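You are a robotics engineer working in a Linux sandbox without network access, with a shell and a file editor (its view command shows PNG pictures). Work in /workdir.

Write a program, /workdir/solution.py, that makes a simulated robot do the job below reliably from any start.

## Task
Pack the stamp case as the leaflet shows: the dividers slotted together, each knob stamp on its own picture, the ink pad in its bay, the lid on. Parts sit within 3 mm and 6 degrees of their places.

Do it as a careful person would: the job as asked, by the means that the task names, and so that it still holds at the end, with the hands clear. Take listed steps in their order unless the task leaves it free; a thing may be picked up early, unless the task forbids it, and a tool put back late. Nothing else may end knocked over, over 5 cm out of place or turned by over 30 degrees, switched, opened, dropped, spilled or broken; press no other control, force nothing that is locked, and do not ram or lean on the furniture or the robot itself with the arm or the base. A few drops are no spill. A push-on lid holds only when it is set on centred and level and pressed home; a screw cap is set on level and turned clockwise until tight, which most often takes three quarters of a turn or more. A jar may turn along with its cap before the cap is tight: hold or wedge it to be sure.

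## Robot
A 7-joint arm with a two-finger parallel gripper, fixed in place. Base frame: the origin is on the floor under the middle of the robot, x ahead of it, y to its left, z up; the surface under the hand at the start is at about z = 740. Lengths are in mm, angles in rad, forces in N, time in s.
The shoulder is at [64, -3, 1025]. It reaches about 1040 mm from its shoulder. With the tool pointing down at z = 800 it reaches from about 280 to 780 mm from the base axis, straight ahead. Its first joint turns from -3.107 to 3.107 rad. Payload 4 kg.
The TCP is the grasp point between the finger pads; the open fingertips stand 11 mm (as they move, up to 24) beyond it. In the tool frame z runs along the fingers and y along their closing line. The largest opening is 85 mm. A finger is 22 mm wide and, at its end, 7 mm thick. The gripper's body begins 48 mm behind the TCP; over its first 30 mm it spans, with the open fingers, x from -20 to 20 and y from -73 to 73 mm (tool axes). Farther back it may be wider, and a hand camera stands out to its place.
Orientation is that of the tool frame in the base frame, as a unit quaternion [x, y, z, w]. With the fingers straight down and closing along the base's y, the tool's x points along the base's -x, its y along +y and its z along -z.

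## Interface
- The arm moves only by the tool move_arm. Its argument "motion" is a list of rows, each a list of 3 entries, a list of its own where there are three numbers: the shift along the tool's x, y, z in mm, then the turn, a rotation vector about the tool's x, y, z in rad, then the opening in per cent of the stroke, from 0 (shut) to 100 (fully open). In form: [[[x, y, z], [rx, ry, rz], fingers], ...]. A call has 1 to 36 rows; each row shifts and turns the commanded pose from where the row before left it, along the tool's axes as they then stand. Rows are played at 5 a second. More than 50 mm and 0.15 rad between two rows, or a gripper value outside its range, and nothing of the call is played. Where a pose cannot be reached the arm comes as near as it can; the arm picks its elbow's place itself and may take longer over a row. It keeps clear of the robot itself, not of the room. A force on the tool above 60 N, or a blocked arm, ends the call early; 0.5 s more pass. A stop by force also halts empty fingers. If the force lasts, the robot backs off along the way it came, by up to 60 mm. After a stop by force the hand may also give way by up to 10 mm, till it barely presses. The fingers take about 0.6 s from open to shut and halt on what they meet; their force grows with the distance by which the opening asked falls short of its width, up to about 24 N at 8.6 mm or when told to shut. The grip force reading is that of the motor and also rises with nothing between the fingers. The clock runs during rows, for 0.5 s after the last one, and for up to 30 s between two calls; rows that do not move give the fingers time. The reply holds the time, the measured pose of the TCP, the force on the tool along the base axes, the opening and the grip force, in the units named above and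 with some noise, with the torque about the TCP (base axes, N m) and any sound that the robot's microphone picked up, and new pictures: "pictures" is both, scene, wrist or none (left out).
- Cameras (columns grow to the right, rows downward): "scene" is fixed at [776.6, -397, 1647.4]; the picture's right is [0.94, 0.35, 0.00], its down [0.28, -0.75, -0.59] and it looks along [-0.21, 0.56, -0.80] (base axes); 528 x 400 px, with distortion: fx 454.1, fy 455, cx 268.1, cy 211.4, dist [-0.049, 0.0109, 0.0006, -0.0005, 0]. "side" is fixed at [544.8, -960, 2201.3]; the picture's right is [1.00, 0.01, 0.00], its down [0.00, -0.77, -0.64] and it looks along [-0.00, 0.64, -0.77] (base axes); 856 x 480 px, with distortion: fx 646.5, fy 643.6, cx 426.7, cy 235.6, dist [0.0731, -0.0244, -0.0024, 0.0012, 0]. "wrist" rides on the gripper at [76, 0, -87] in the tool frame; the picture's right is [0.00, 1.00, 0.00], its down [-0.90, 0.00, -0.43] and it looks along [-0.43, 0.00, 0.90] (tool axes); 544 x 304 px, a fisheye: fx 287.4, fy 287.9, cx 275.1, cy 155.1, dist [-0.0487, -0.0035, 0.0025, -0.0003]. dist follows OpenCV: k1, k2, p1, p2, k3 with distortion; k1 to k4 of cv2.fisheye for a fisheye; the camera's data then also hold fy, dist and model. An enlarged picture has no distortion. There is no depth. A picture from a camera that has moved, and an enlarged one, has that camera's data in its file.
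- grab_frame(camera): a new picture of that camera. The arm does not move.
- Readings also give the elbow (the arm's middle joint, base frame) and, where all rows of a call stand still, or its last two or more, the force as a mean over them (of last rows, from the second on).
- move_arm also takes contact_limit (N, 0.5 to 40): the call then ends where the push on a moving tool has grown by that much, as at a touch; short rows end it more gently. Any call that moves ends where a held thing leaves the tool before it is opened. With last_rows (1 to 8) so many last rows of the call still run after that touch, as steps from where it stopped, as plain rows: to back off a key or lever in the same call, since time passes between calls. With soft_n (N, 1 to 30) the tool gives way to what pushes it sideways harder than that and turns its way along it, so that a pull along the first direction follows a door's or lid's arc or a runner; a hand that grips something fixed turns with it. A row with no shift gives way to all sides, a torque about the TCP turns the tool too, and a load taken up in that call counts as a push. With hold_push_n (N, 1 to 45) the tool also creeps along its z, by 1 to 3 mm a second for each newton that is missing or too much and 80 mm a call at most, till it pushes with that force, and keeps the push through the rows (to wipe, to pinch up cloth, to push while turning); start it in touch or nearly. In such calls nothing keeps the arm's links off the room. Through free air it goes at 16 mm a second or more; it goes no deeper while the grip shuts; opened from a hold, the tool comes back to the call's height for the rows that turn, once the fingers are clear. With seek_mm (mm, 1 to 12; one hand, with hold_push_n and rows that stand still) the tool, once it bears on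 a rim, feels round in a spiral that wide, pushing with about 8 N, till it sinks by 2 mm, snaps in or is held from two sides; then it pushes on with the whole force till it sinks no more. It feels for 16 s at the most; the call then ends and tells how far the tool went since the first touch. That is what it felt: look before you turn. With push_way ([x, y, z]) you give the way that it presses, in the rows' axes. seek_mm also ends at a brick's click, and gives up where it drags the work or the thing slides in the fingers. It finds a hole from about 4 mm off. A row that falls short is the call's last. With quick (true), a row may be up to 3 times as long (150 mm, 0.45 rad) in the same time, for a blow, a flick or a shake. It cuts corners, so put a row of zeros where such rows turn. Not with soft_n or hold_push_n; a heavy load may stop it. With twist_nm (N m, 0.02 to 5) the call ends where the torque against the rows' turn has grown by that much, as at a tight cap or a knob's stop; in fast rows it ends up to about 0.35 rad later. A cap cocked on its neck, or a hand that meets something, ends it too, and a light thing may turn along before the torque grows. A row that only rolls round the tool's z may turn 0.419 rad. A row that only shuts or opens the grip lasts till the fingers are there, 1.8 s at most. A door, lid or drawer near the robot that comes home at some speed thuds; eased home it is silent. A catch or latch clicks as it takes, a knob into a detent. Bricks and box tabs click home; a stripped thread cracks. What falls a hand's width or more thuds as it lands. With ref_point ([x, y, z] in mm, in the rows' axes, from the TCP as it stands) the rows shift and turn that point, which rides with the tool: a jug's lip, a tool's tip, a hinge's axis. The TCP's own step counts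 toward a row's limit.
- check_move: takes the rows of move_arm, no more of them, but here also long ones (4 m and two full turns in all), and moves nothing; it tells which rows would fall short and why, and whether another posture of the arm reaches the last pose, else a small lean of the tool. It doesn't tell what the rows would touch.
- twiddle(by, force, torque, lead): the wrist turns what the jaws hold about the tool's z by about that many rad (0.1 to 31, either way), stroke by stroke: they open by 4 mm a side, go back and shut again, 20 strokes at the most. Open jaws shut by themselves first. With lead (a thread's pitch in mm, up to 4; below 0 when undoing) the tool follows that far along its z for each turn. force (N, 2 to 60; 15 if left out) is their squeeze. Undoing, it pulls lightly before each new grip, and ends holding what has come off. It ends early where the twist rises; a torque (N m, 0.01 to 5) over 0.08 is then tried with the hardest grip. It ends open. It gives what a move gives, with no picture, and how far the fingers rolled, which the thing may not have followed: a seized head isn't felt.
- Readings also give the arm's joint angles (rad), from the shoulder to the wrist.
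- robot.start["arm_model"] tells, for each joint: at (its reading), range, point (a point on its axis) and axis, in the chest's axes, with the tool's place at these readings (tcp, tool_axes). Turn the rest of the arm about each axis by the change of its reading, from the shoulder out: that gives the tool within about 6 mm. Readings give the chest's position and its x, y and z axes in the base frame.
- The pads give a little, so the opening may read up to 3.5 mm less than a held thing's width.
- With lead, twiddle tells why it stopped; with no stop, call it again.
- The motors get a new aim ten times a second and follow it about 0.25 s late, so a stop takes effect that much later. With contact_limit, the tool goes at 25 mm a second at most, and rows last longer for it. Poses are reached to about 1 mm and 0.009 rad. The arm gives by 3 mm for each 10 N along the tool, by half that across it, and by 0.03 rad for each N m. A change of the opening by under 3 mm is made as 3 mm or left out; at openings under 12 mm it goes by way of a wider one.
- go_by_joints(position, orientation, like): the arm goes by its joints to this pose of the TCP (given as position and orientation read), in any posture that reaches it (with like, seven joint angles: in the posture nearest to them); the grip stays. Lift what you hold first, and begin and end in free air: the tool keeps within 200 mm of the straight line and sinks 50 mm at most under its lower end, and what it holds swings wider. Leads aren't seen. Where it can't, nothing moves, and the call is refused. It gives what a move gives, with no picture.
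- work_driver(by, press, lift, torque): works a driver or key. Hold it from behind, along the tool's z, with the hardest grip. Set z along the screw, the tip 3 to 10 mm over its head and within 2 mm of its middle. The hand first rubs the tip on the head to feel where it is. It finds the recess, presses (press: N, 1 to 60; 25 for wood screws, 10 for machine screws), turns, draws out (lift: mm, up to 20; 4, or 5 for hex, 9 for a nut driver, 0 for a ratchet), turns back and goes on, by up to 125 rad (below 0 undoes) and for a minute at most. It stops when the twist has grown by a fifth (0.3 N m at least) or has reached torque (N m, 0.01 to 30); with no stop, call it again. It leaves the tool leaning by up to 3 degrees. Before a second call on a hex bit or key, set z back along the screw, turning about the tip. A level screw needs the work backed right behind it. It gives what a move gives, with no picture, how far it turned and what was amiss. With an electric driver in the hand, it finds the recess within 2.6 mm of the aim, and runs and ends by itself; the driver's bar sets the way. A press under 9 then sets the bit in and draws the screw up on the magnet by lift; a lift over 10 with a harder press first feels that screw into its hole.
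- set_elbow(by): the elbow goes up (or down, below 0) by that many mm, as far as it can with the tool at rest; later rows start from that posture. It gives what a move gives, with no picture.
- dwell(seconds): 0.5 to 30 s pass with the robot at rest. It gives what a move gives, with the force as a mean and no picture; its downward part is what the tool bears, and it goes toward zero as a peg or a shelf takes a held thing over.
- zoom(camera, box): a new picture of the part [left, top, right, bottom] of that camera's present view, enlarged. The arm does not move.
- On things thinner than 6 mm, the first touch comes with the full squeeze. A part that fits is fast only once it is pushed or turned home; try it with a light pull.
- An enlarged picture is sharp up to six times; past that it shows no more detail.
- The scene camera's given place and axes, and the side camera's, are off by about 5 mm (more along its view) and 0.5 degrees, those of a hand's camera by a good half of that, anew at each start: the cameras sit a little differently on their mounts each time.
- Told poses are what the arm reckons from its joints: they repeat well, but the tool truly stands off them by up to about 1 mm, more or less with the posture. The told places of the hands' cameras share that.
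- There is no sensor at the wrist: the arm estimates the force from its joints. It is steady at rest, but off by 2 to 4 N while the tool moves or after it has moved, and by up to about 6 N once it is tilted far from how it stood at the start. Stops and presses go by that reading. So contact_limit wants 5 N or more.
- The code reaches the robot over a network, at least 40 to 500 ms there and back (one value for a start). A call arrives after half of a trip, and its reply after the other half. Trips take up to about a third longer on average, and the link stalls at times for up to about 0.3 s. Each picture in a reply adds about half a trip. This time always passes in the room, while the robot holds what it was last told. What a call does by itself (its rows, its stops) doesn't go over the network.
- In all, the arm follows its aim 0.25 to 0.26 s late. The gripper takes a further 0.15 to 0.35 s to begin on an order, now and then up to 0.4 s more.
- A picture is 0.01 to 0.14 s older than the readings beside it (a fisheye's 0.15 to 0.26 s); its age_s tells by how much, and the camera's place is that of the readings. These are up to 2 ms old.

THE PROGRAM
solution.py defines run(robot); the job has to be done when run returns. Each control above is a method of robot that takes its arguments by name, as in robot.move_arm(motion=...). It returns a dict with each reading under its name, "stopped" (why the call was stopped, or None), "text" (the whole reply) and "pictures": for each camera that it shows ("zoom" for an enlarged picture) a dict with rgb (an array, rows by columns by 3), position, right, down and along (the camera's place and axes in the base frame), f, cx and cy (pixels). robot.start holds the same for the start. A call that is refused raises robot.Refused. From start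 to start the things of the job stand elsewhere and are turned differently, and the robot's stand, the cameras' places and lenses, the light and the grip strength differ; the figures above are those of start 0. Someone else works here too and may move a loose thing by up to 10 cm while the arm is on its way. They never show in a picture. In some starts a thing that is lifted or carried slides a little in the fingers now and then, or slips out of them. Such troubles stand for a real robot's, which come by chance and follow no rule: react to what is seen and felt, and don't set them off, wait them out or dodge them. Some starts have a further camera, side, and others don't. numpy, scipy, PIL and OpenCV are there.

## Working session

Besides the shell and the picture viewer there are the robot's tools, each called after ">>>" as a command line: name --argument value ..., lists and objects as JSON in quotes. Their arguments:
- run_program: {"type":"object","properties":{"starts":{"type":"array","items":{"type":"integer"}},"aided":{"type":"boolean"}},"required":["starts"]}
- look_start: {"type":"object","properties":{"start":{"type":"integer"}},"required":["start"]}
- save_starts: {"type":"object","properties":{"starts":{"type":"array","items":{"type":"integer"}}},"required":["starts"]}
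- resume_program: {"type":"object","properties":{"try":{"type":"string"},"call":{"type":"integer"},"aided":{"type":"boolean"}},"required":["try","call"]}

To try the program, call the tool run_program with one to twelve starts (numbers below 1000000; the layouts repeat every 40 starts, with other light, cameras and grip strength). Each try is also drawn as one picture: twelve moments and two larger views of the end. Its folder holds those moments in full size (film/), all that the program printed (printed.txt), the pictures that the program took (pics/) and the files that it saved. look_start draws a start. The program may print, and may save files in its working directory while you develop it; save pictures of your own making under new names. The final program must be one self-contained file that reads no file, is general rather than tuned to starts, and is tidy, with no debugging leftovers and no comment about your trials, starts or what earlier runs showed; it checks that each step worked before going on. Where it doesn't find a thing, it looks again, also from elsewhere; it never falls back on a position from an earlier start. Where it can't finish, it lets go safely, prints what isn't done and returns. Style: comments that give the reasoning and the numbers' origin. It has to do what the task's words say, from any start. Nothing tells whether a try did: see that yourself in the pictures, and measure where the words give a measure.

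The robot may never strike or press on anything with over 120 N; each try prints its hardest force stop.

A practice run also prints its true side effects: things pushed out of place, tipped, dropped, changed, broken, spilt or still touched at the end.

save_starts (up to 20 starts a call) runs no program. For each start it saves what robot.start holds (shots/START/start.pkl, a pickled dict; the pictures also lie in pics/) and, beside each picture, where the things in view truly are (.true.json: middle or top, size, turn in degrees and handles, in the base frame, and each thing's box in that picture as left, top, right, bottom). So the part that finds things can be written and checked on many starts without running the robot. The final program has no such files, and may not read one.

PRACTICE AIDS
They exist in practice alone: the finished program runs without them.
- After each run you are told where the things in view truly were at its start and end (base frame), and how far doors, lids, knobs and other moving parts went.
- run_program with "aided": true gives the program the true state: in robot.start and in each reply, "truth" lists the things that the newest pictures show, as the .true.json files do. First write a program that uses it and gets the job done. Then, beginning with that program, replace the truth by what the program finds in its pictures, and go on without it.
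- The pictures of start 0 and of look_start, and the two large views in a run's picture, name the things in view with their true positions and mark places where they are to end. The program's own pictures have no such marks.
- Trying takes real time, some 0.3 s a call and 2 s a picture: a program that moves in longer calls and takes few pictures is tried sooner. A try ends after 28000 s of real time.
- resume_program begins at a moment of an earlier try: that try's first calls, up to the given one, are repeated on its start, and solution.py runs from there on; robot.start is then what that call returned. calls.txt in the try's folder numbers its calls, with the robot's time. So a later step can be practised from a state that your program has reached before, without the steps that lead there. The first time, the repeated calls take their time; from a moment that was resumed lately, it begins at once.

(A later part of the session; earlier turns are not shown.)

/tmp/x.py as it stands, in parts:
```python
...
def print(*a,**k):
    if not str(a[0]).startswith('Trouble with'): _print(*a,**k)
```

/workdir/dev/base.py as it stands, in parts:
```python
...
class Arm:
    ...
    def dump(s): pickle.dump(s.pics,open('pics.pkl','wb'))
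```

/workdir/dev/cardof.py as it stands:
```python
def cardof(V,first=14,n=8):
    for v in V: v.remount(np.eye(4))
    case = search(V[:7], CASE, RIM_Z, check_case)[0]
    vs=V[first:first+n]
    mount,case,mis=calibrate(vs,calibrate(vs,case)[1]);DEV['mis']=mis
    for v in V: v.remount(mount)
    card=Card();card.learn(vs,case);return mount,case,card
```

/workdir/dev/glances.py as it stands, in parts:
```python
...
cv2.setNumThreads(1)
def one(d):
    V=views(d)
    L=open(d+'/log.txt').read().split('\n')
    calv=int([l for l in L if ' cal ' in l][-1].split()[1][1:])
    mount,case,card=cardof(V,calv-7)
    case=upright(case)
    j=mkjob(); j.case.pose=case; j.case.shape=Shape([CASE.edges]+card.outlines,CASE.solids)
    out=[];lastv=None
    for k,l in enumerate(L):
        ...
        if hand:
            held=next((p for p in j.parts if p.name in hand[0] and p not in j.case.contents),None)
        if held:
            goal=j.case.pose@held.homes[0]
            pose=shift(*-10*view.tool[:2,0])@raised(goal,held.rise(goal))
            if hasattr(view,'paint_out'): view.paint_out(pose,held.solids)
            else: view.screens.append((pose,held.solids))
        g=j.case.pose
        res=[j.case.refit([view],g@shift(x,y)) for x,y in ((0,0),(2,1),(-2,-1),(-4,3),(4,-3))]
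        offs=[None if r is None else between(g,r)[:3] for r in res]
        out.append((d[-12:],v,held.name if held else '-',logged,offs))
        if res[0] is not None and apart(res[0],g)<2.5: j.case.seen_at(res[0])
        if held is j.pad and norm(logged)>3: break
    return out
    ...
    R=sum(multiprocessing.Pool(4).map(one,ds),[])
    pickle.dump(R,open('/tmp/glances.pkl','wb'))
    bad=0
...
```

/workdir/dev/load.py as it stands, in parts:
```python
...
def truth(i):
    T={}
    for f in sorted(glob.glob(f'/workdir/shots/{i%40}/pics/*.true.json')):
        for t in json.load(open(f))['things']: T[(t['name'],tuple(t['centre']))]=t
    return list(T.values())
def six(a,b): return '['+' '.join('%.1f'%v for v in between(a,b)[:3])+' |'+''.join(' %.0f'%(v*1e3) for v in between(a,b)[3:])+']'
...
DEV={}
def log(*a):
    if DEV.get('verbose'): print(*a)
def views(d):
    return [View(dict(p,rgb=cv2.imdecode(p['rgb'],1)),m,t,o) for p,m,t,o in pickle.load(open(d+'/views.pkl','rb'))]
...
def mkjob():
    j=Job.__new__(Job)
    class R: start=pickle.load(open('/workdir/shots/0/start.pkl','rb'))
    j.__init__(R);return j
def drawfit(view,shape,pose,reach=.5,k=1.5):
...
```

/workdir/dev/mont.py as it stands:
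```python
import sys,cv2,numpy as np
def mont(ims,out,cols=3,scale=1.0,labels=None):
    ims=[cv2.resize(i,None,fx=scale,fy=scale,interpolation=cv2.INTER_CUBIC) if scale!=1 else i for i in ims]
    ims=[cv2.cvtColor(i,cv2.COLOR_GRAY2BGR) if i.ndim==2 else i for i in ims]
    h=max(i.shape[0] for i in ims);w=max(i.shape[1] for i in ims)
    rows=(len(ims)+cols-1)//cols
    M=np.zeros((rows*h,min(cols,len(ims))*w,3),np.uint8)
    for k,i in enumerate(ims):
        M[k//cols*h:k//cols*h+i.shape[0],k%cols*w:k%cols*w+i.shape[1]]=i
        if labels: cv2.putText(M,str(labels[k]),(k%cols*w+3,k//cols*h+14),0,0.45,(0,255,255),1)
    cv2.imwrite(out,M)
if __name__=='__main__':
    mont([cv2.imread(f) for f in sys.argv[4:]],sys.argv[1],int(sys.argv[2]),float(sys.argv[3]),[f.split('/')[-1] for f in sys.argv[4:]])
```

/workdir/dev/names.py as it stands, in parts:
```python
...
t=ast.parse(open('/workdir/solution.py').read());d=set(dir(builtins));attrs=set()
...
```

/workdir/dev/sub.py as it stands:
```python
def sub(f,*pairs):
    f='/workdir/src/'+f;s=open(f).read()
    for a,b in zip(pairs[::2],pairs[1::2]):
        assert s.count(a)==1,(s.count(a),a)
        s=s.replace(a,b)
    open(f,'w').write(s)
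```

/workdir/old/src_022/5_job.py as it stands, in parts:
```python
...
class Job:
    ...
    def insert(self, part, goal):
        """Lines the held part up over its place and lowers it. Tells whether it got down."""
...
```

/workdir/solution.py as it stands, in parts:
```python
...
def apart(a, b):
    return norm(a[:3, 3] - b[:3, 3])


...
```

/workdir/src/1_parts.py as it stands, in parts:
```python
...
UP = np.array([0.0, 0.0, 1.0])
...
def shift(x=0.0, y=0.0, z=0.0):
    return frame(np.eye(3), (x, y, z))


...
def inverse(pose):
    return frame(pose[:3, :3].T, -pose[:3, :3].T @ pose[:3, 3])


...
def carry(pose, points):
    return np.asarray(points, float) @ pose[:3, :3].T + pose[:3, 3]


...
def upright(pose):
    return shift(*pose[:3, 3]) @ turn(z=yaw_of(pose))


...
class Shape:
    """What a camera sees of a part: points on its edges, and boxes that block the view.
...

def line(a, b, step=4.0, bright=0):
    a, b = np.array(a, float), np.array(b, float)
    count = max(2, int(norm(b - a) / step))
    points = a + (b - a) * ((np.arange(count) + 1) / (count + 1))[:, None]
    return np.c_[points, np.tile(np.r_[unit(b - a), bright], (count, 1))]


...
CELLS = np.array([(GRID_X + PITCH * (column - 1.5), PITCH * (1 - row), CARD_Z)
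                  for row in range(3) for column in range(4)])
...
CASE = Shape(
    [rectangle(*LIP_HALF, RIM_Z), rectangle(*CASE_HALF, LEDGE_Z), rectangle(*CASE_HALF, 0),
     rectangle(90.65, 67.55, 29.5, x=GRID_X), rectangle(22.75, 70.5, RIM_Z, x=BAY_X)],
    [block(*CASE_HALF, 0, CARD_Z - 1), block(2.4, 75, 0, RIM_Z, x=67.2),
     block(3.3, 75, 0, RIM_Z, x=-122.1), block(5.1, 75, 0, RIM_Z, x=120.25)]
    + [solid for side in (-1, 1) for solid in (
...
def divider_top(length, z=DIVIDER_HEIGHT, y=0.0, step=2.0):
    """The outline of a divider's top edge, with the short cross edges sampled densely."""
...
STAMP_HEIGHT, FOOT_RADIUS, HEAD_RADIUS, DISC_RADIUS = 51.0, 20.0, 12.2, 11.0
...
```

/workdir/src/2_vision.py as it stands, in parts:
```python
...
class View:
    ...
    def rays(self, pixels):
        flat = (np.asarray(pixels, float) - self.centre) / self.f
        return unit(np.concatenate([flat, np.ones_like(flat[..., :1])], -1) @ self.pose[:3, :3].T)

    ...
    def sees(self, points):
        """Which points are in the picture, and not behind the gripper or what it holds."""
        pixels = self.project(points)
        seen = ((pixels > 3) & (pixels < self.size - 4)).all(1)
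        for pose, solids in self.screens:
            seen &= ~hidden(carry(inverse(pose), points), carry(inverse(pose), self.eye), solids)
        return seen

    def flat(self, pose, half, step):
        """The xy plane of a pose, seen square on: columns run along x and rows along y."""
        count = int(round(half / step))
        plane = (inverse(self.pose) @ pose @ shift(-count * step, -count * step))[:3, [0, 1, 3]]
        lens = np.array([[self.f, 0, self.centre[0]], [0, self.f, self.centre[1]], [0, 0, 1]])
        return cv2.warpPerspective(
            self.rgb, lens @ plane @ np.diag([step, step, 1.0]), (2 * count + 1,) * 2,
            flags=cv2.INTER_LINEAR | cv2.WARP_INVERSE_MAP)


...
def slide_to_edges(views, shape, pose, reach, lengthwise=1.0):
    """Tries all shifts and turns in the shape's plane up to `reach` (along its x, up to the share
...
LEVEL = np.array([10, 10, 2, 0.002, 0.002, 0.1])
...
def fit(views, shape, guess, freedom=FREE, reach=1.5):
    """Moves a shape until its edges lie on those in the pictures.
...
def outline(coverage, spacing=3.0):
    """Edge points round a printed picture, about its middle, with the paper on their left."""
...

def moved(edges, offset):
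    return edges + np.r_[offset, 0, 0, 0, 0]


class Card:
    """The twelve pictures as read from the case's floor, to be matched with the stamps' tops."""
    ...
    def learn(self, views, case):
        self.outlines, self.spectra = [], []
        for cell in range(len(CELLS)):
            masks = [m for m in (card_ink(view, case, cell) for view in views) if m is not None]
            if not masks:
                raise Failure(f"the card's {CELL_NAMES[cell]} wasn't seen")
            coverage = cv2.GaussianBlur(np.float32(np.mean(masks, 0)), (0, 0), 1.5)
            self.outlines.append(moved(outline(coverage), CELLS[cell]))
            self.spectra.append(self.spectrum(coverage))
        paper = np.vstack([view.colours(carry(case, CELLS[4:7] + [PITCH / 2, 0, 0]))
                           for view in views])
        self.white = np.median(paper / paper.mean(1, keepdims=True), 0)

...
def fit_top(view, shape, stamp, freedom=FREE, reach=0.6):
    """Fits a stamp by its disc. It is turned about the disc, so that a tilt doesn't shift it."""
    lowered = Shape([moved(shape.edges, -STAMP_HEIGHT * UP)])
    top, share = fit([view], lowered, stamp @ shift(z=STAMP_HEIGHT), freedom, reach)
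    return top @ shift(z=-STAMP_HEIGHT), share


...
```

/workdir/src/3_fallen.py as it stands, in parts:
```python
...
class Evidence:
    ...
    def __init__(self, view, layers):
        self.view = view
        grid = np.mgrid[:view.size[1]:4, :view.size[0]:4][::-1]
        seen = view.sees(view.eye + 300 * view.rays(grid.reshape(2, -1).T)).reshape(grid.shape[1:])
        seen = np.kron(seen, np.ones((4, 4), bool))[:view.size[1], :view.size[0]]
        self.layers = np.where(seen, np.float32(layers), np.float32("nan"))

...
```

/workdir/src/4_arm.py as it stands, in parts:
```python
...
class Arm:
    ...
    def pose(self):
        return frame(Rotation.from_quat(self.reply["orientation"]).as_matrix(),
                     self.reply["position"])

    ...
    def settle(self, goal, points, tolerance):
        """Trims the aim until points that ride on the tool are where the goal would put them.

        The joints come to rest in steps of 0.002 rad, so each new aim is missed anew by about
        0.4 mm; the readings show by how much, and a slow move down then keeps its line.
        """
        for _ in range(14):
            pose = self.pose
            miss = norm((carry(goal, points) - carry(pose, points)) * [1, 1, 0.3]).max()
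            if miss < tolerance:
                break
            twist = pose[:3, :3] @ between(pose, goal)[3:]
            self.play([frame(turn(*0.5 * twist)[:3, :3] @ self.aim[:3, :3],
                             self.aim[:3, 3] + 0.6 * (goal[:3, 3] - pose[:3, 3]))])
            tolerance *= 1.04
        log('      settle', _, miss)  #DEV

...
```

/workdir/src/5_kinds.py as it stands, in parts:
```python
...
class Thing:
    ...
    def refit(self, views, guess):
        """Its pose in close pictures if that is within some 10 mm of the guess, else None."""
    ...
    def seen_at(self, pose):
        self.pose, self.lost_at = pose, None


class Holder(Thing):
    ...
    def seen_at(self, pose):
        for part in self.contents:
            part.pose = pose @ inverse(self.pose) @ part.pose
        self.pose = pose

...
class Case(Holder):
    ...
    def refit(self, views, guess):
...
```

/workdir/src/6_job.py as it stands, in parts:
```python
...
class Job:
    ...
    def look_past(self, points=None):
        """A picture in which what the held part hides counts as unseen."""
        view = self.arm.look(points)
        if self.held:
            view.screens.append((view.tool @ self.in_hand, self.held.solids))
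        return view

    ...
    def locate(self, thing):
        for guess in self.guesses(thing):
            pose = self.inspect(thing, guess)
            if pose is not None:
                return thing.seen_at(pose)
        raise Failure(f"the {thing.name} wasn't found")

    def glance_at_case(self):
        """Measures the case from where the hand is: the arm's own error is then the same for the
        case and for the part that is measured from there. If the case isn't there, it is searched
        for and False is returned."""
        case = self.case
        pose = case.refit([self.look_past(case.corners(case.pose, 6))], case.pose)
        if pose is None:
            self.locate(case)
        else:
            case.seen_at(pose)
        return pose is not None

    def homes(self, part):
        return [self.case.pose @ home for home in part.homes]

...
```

```bash
cd /workdir && cp -r src old/src_038 && cat dev/sub.py && grep -n "def refit" -A8 src/5_kinds.py | sed -n 10,24p && python - <<'EOF'
import sys; sys.path.insert(0,'dev')
from sub import sub
sub('2_vision.py', '''    def flat(self, pose, half, step):''', '''    def open_pixels(self):
        """Where the picture shows the table rather than the hand, in blocks of 4 x 4 pixels."""
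        grid = np.mgrid[:self.size[1]:4, :self.size[0]:4][::-1] + 1.5
        seen = self.sees(self.eye + 300 * self.rays(grid.reshape(2, -1).T)).reshape(grid.shape[1:])
        return np.kron(seen, np.ones((4, 4), bool))[:self.size[1], :self.size[0]]

    def paint_out(self, pose, solids):
        """Takes a held part out of the picture, with 2 mm to spare. Its outline would otherwise be
        taken for an edge of what lies behind it."""
        self.screens.append((pose, [solid + [[-2], [2]] for solid in solids]))
        _, nearest = ndimage.distance_transform_edt(~self.open_pixels(), return_indices=True)
        self.rgb = self.rgb[tuple(nearest)]

    def flat(self, pose, half, step):''')
sub('3_fallen.py', '''        grid = np.mgrid[:view.size[1]:4, :view.size[0]:4][::-1]
        seen = view.sees(view.eye + 300 * view.rays(grid.reshape(2, -1).T)).reshape(grid.shape[1:])
        seen = np.kron(seen, np.ones((4, 4), bool))[:view.size[1], :view.size[0]]
        self.layers = np.where(seen, np.float32(layers), np.float32("nan"))''', '''        self.layers = np.where(view.open_pixels(), np.float32(layers), np.float32("nan"))''')
sub('6_job.py', '''            view.screens.append((view.tool @ self.in_hand, self.held.solids))''', '''            view.paint_out(view.tool @ self.in_hand, self.held.solids)''')
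EOF
OMP_NUM_THREADS=1 timeout 550 python dev/glances.py 036 039 | tail -5; cp /tmp/glances.pkl /tmp/gl_paint.pkl
```

```text
def sub(f,*pairs):
    f='/workdir/src/'+f;s=open(f).read()
    for a,b in zip(pairs[::2],pairs[1::2]):
        assert s.count(a)==1,(s.count(a),a)
        s=s.replace(a,b)
    open(f,'w').write(s)
--
87:    def refit(self, views, guess):
88-        shape = Shape([self.shape.edges], self.solids + [
89-            np.sort(carry(inverse(self.pose) @ part.pose, solid), 0)
90-            for part in self.contents for solid in part.solids])
91-        pose, share = fit(views, shape, slide_to_edges(views, shape, guess, 6), LEVEL)
92-        log('      refit', self.name, share, six(guess, pose))  #DEV
93-        return upright(pose) if share > 0.55 else None
94-
95-
--
114:    def refit(self, views, guess):
115-        # From afar it looks much the same when it is turned round, or shifted by a slot.
116-        shape = self.filled_shape()
117-        guess = slide_to_edges(views, shape, guess, 6)
/036_start79 196 - [ 0.2  0.5 -0.1] [0.2 0.5] [1.4 0.5] [0.2 0.5] [0.2 0.5] [1.4 0.5]
/036_start79 200 - [ 0.3 -1.  -0. ] [ 0.3 -1.1] [ 0.3 -1.1] [ 0.3 -1.1] [ 0.3 -1.1] [10.1 -1. ]
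/036_start79 204 - [ 0.1  0.3 -0.3] [0.1 0.3] [0.1 0.3] [0.1 0.3] [0.1 0.3] [8.7 0.3]
/036_start96 182 - [-0.   0.   0.1] [-0.  0.] [-0.  0.] [-0.  0.] [-0.  0.] [8.1 0.1]
447 glances 14 bad; rms [0.31 0.43 0.26] max [1.45 1.83 0.8 ]
```

```bash
cd /workdir && grep -n "moved(" src/*.py && python - <<'EOF'
import sys; sys.path.insert(0,'dev')
from sub import sub
sub('2_vision.py', '''def moved(edges, offset):
    return edges + np.r_[offset, 0, 0, 0, 0]


''', '',
'moved(outline(coverage), CELLS[cell])', 'carry_edges(shift(*CELLS[cell]), outline(coverage))',
'moved(shape.edges, -STAMP_HEIGHT * UP)', 'carry_edges(shift(z=-STAMP_HEIGHT), shape.edges)')
sub('1_parts.py', '''def line(a, b, step=4.0, bright=0):''', '''def carry_edges(pose, edges):
    return np.c_[carry(pose, edges[:, :3]), edges[:, 3:6] @ pose[:3, :3].T, edges[:, 6]]


def line(a, b, step=4.0, bright=0):''')
sub('5_kinds.py', '''        shape = Shape([self.shape.edges], self.solids + [
            np.sort(carry(inverse(self.pose) @ part.pose, solid), 0)
            for part in self.contents for solid in part.solids])
''', '''        # The stamps hide the card, so the dividers, which have hardly any play, are used as well.
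        edges, solids = [self.shape.edges], list(self.solids)
        for part in self.contents:
            home = inverse(self.pose) @ part.pose
            solids += [np.sort(carry(home, solid), 0) for solid in part.solids]
            if isinstance(part, Divider):
                edges.append(carry_edges(home, divider_top(part.length, step=5.0)))
        shape = Shape(edges, solids)
''')
EOF
OMP_NUM_THREADS=1 timeout 570 python dev/glances.py 036 039 | tail -25; cp /tmp/glances.pkl /tmp/gl_div.pkl
```

```text
src/2_vision.py:384:def moved(edges, offset):
src/2_vision.py:403:            self.outlines.append(moved(outline(coverage), CELLS[cell]))
src/2_vision.py:503:    lowered = Shape([moved(shape.edges, -STAMP_HEIGHT * UP)])
447 glances 0 bad; rms [0.3  0.43 0.26] max [1.17 1.85 0.91]
```

```bash
cd /workdir && cat > /tmp/a.py <<'EOF'
exec(open('/workdir/dev/load.py').read())
exec(open('/workdir/dev/cardof.py').read())
A=pickle.load(open('/tmp/gl_paint.pkl','rb'));B=pickle.load(open('/tmp/gl_div.pkl','rb'));O=pickle.load(open('/tmp/gl_old.pkl','rb'))
for d in sorted({a[0] for a in A}):
    ca=np.cumsum([a[4][0] for a in O if a[0]==d][:-1],0);cb=np.cumsum([a[4][0] for a in B if a[0]==d][:-1],0)
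    print(d,(cb-ca).mean(0),np.abs(cb-ca).max(0))
V=views('/workdir/runs/039_start139')
mount,case,card=cardof(V)
case=upright(case)
j=mkjob(); j.case.pose=case; j.case.shape=Shape([CASE.edges]+card.outlines,CASE.solids)
for p in j.dividers+j.stamps:
    p.pose=case@p.homes[0]; j.case.contents.append(p)
DEV['verbose']=1
for a,b in ((185,186),(191,192),(193,194)):
    p=j.case.refit([V[a],V[b]],case)
    for x,y in ((15,0),(-34,0),(46,0),(0,20),(0,46)):
        j.case.refit([V[a],V[b]],case@shift(x,y))
self=j.case
edges, solids = [self.shape.edges], list(self.solids)
for part in self.contents:
    home = inverse(self.pose) @ part.pose
    solids += [np.sort(carry(home, solid), 0) for solid in part.solids]
    if isinstance(part, Divider):
        edges.append(carry_edges(home, divider_top(part.length, step=5.0)))
shape = Shape(edges, solids)
cv2.imwrite('/workdir/v/a.jpg',np.hstack([drawfit(V[193],shape,p),drawfit(V[194],shape,p)]))
EOF
python /tmp/a.py
```

```text
/036_start11 [-0.05  0.02 -0.11] [0.21 0.16 0.53]
/036_start47 [ 0.18 -0.02 -0.08] [0.56 0.1  0.47]
/036_start52 [ 0.05 -0.05 -0.1 ] [0.29 0.13 0.53]
/036_start54 [-0.08  0.    0.05] [0.35 0.1  0.27]
/036_start60 [ 0.03  0.04 -0.08] [0.16 0.11 0.35]
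/036_start70 [-0.12  0.04 -0.  ] [1.4  0.12 0.42]
/036_start79 [ 0.04  0.02 -0.05] [0.2  0.08 0.24]
/036_start96 [ 0.06 -0.05 -0.01] [0.45 0.13 0.37]
039_start139 [ 0.09 -0.   -0.15] [0.21 0.09 0.38]
      refit case 0.6074429771908764 [1.7 0.4 0.4 | 0 1 -0]
      refit case 0.47557997557997556 [-6.4 0.4 0.4 | -0 0 -0]
      refit case 0.4059462550028588 [-6.2 0.5 0.4 | 0 -0 -1]
      refit case 0.5579494799405647 [1.8 0.5 0.3 | -0 0 -0]
      refit case 0.28727506426735216 [1.4 -5.1 2.2 | 0 0 -0]
      refit case 0.3227206946454414 [1.6 0.5 0.2 | -0 2 1]
      refit case 0.660377358490566 [1.6 0.5 0.5 | -0 1 0]
      refit case 0.5219146482122261 [-7.0 0.5 0.4 | -0 -0 0]
      refit case 0.45481927710843373 [-7.7 0.5 0.4 | 0 -0 0]
      refit case 0.5154130702836005 [1.2 0.5 0.4 | -0 -0 -0]
      refit case 0.30620855937311636 [1.6 -5.1 1.3 | 0 1 0]
      refit case 0.326671261199173 [1.6 0.6 0.9 | -0 1 0]
      refit case 0.6540880503144654 [1.7 0.6 0.6 | 0 1 -0]
      refit case 0.5135613207547169 [-5.3 0.6 0.5 | 0 -0 -0]
      refit case 0.4866666666666667 [-7.6 0.6 0.5 | 1 -1 -0]
      refit case 0.5123304562268804 [1.3 0.6 0.5 | 0 -0 -0]
      refit case 0.26823387582881253 [1.8 -5.2 1.0 | 0 1 -1]
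      refit case 0.3293622985283812 [1.7 0.6 0.7 | -0 1 1]
```

View /workdir/v/a.jpg

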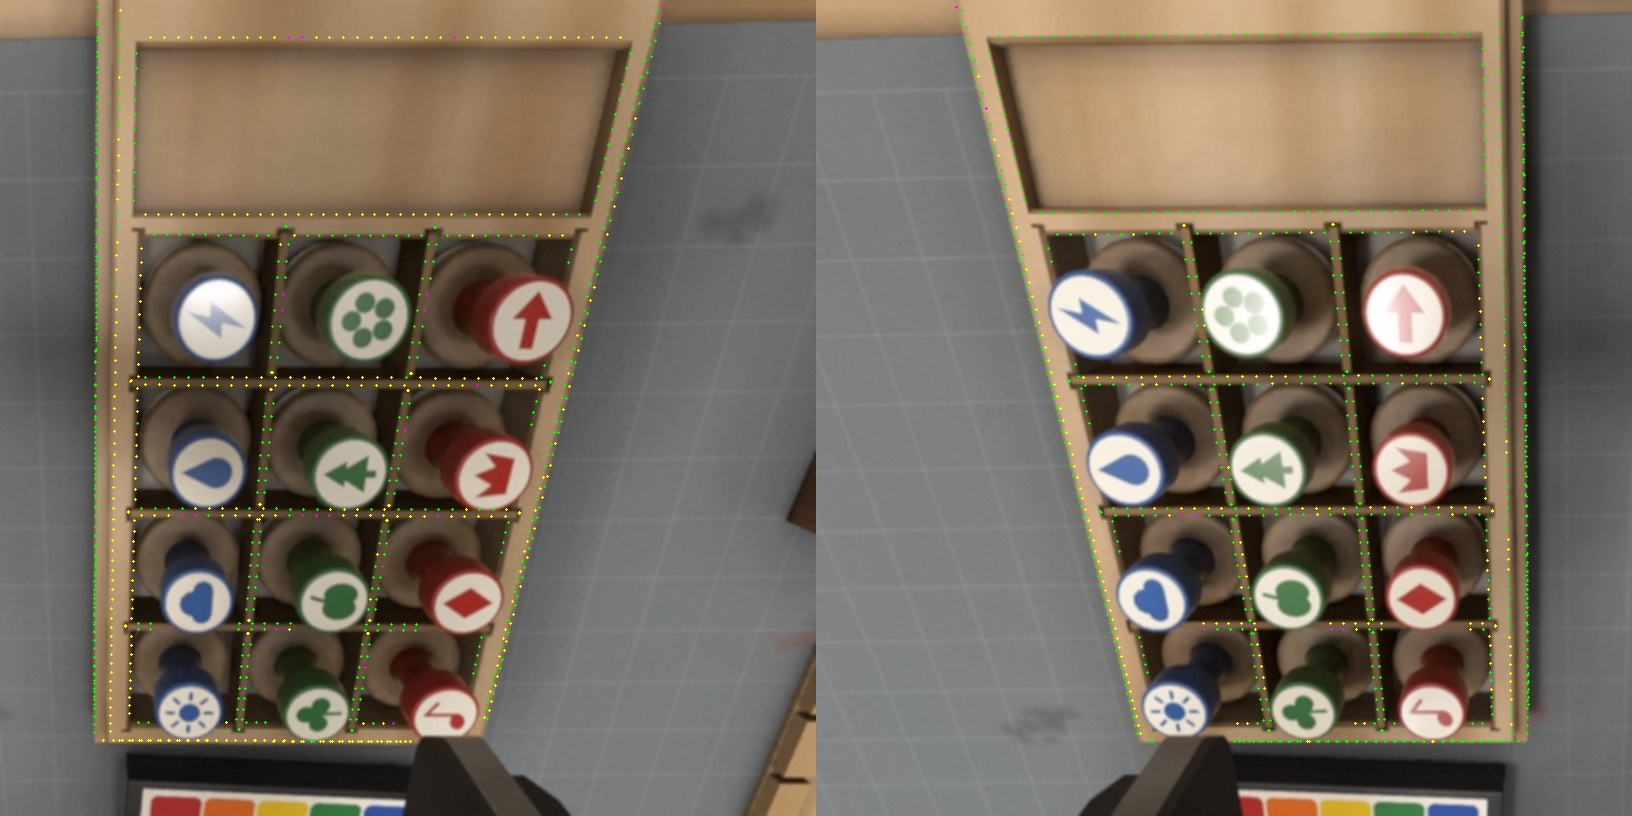

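```bash
cd /workdir && python - <<'EOF'
import sys; sys.path.insert(0,'dev')
from sub import sub
sub('5_kinds.py', '''        pose, share = fit(views, shape, slide_to_edges(views, shape, guess, 6), LEVEL)
''', '''        pose, share = fit(views, shape, slide_to_edges(views, shape, guess, 6), LEVEL)
        if len(views) > 1:      # the arm's error differs by up to 1 mm between them
            share = np.mean([fit([view], shape, pose, LEVEL)[1] for view in views])
''')
EOF
python /tmp/a.py | tail -18 | cut -c1-60
cat > /tmp/b.py <<'EOF'
import re
s=open('/workdir/dev/glances.py').read()
s=s.replace("res=[j.case.refit([view],g@shift(x,y)) for x,y in ((0,0),(2,1),(-2,-1),(-4,3),(4,-3))]","S.clear();res=[j.case.refit([view],g@shift(x,y)) for x,y in ((0,0),(18,0),(0,18))]")
s=s.replace("out.append((d[-12:],v,held.name if held else '-',logged,offs))","out.append(list(S))")
s=s.replace("def one(d):","S=[]\ndef log(*a): S.append(a[2])\ndef one(d):")
s=s[:s.index("    pickle.dump(R")]+"    print(np.percentile(R,[0,1,5,50,95,99,100],axis=0).T)\n"
exec(s)
EOF
OMP_NUM_THREADS=1 timeout 500 python /tmp/b.py 036 039; grep -h 'refit rack' runs/03[67]*/log.txt | awk '{print $5}' | sort -n | head -8 | tr '\n' ' '; echo; grep -h 'refit lid' runs/03[67]*/log.txt | awk '{print $5}' | sort -n | head -12 | tr '\n' ' '; echo;  grep -h 'refit ink' runs/03[67]*/log.txt | awk '{print $6}' | sort -n | head -12 | tr '\n' ' '
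```

```text
      refit case 0.7399847786441505 [1.7 0.4 0.4 | 0 1 -0]
      refit case 0.5149430846252362 [-6.4 0.4 0.4 | -0 0 -0]
      refit case 0.4375873015873016 [-6.2 0.5 0.4 | 0 -0 -1]
      refit case 0.6550515012053474 [1.8 0.5 0.3 | -0 0 -0]
      refit case 0.3766129449336074 [1.4 -5.1 2.2 | 0 0 -0]
      refit case 0.4216742292079042 [1.6 0.5 0.2 | -0 2 1]
      refit case 0.7845429320138504 [1.6 0.5 0.5 | -0 1 0]
      refit case 0.5421893306256347 [-7.0 0.5 0.4 | -0 -0 0]
      refit case 0.5131744772218073 [-7.7 0.5 0.4 | 0 -0 0]
      refit case 0.5826140567200986 [1.2 0.5 0.4 | -0 -0 -0]
      refit case 0.37210337905265845 [1.6 -5.1 1.3 | 0 1 0]
      refit case 0.43750403868010235 [1.6 0.6 0.9 | -0 1 0]
      refit case 0.7901323781994889 [1.7 0.6 0.6 | 0 1 -0]
      refit case 0.5474914924647545 [-5.3 0.6 0.5 | 0 -0 -0]
      refit case 0.5185591139699887 [-7.6 0.6 0.5 | 1 -1 -0]
      refit case 0.5917868241567742 [1.3 0.6 0.5 | 0 -0 -0]
      refit case 0.37438647545030523 [1.8 -5.2 1.0 | 0 1 -1]
      refit case 0.4549229984219454 [1.7 0.6 0.7 | -0 1 1]
[[0.7  0.74 0.78 0.88 0.94 0.96 0.97]
 [0.33 0.34 0.38 0.47 0.6  0.66 0.71]
 [0.16 0.2  0.27 0.42 0.54 0.58 0.62]]
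0.66 0.66 0.67 0.67 0.68 0.68 0.68 0.69 
0.02 0.06 0.28 0.6 0.66 0.69 0.73 0.74 0.75 0.75 0.77 0.79 
0.16 0.25 0.82 0.82 0.83 0.84 0.84 0.85 0.85 0.85 0.85 0.85 
```

```bash
cd /workdir && python - <<'EOF'
import sys; sys.path.insert(0,'dev')
from sub import sub
sub('5_kinds.py', '''            share = np.mean([fit([view], shape, pose, LEVEL)[1] for view in views])
        log('      refit', self.name, share, six(guess, pose))  #DEV
        return upright(pose) if share > 0.55 else None''', '''            share = np.mean([fit([view], shape, pose, LEVEL)[1] for view in views])
        log('      refit', self.name, share, six(guess, pose))  #DEV
        return upright(pose) if share > 0.58 else None''')
sub('6_job.py', '''        case and for the part that is measured from there. If the case isn't there, it is searched
        for and False is returned."""''', '''        case and for the part that is measured from there. If the case seems to be gone, or further
        off than that error explains, it gets a proper look and False is returned."""''',
'''        if pose is None:
            self.locate(case)
        else:
            case.seen_at(pose)
        return pose is not None''', '''        if pose is None or apart(pose, case.pose) > 4:
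            self.locate(case)
            return False
        case.seen_at(pose)
        return True''')
sub('4_arm.py', '''            if miss < tolerance:
''', '''            if miss < tolerance or apart(self.aim, goal) > 4:   # more trim means it is touching
''')
EOF
dev/build.sh && awk 'length>100' solution.py; python dev/names.py; python - <<'EOF'
exec(open('/workdir/dev/load.py').read())
o=[]
for i in range(40):
    T=truth(i); c=[t for t in T if t['name']=='stamp case'][0]; d=[t for t in T if 'divider' in t['name']][0]
    k=[k for k in c if 'turn' in k or 'yaw' in k][0]
    o.append(f"{i}:{int((c[k]-d[k]+180)%360-180)}")
print(*o)
EOF
dev/build.sh dev
```

```text
2202 solution.py
undefined set() set()
'NoneType' object has no attribute 'isupper'
0:0 1:0 2:0 3:0 4:0 5:0 6:0 7:172 8:0 9:0 10:0 11:0 12:168 13:0 14:0 15:0 16:0 17:0 18:0 19:89 20:0 21:0 22:0 23:0 24:0 25:0 26:0 27:0 28:0 29:0 30:0 31:0 32:0 33:0 34:0 35:0 36:0 37:0 38:0 39:0
2264 solution.py
```

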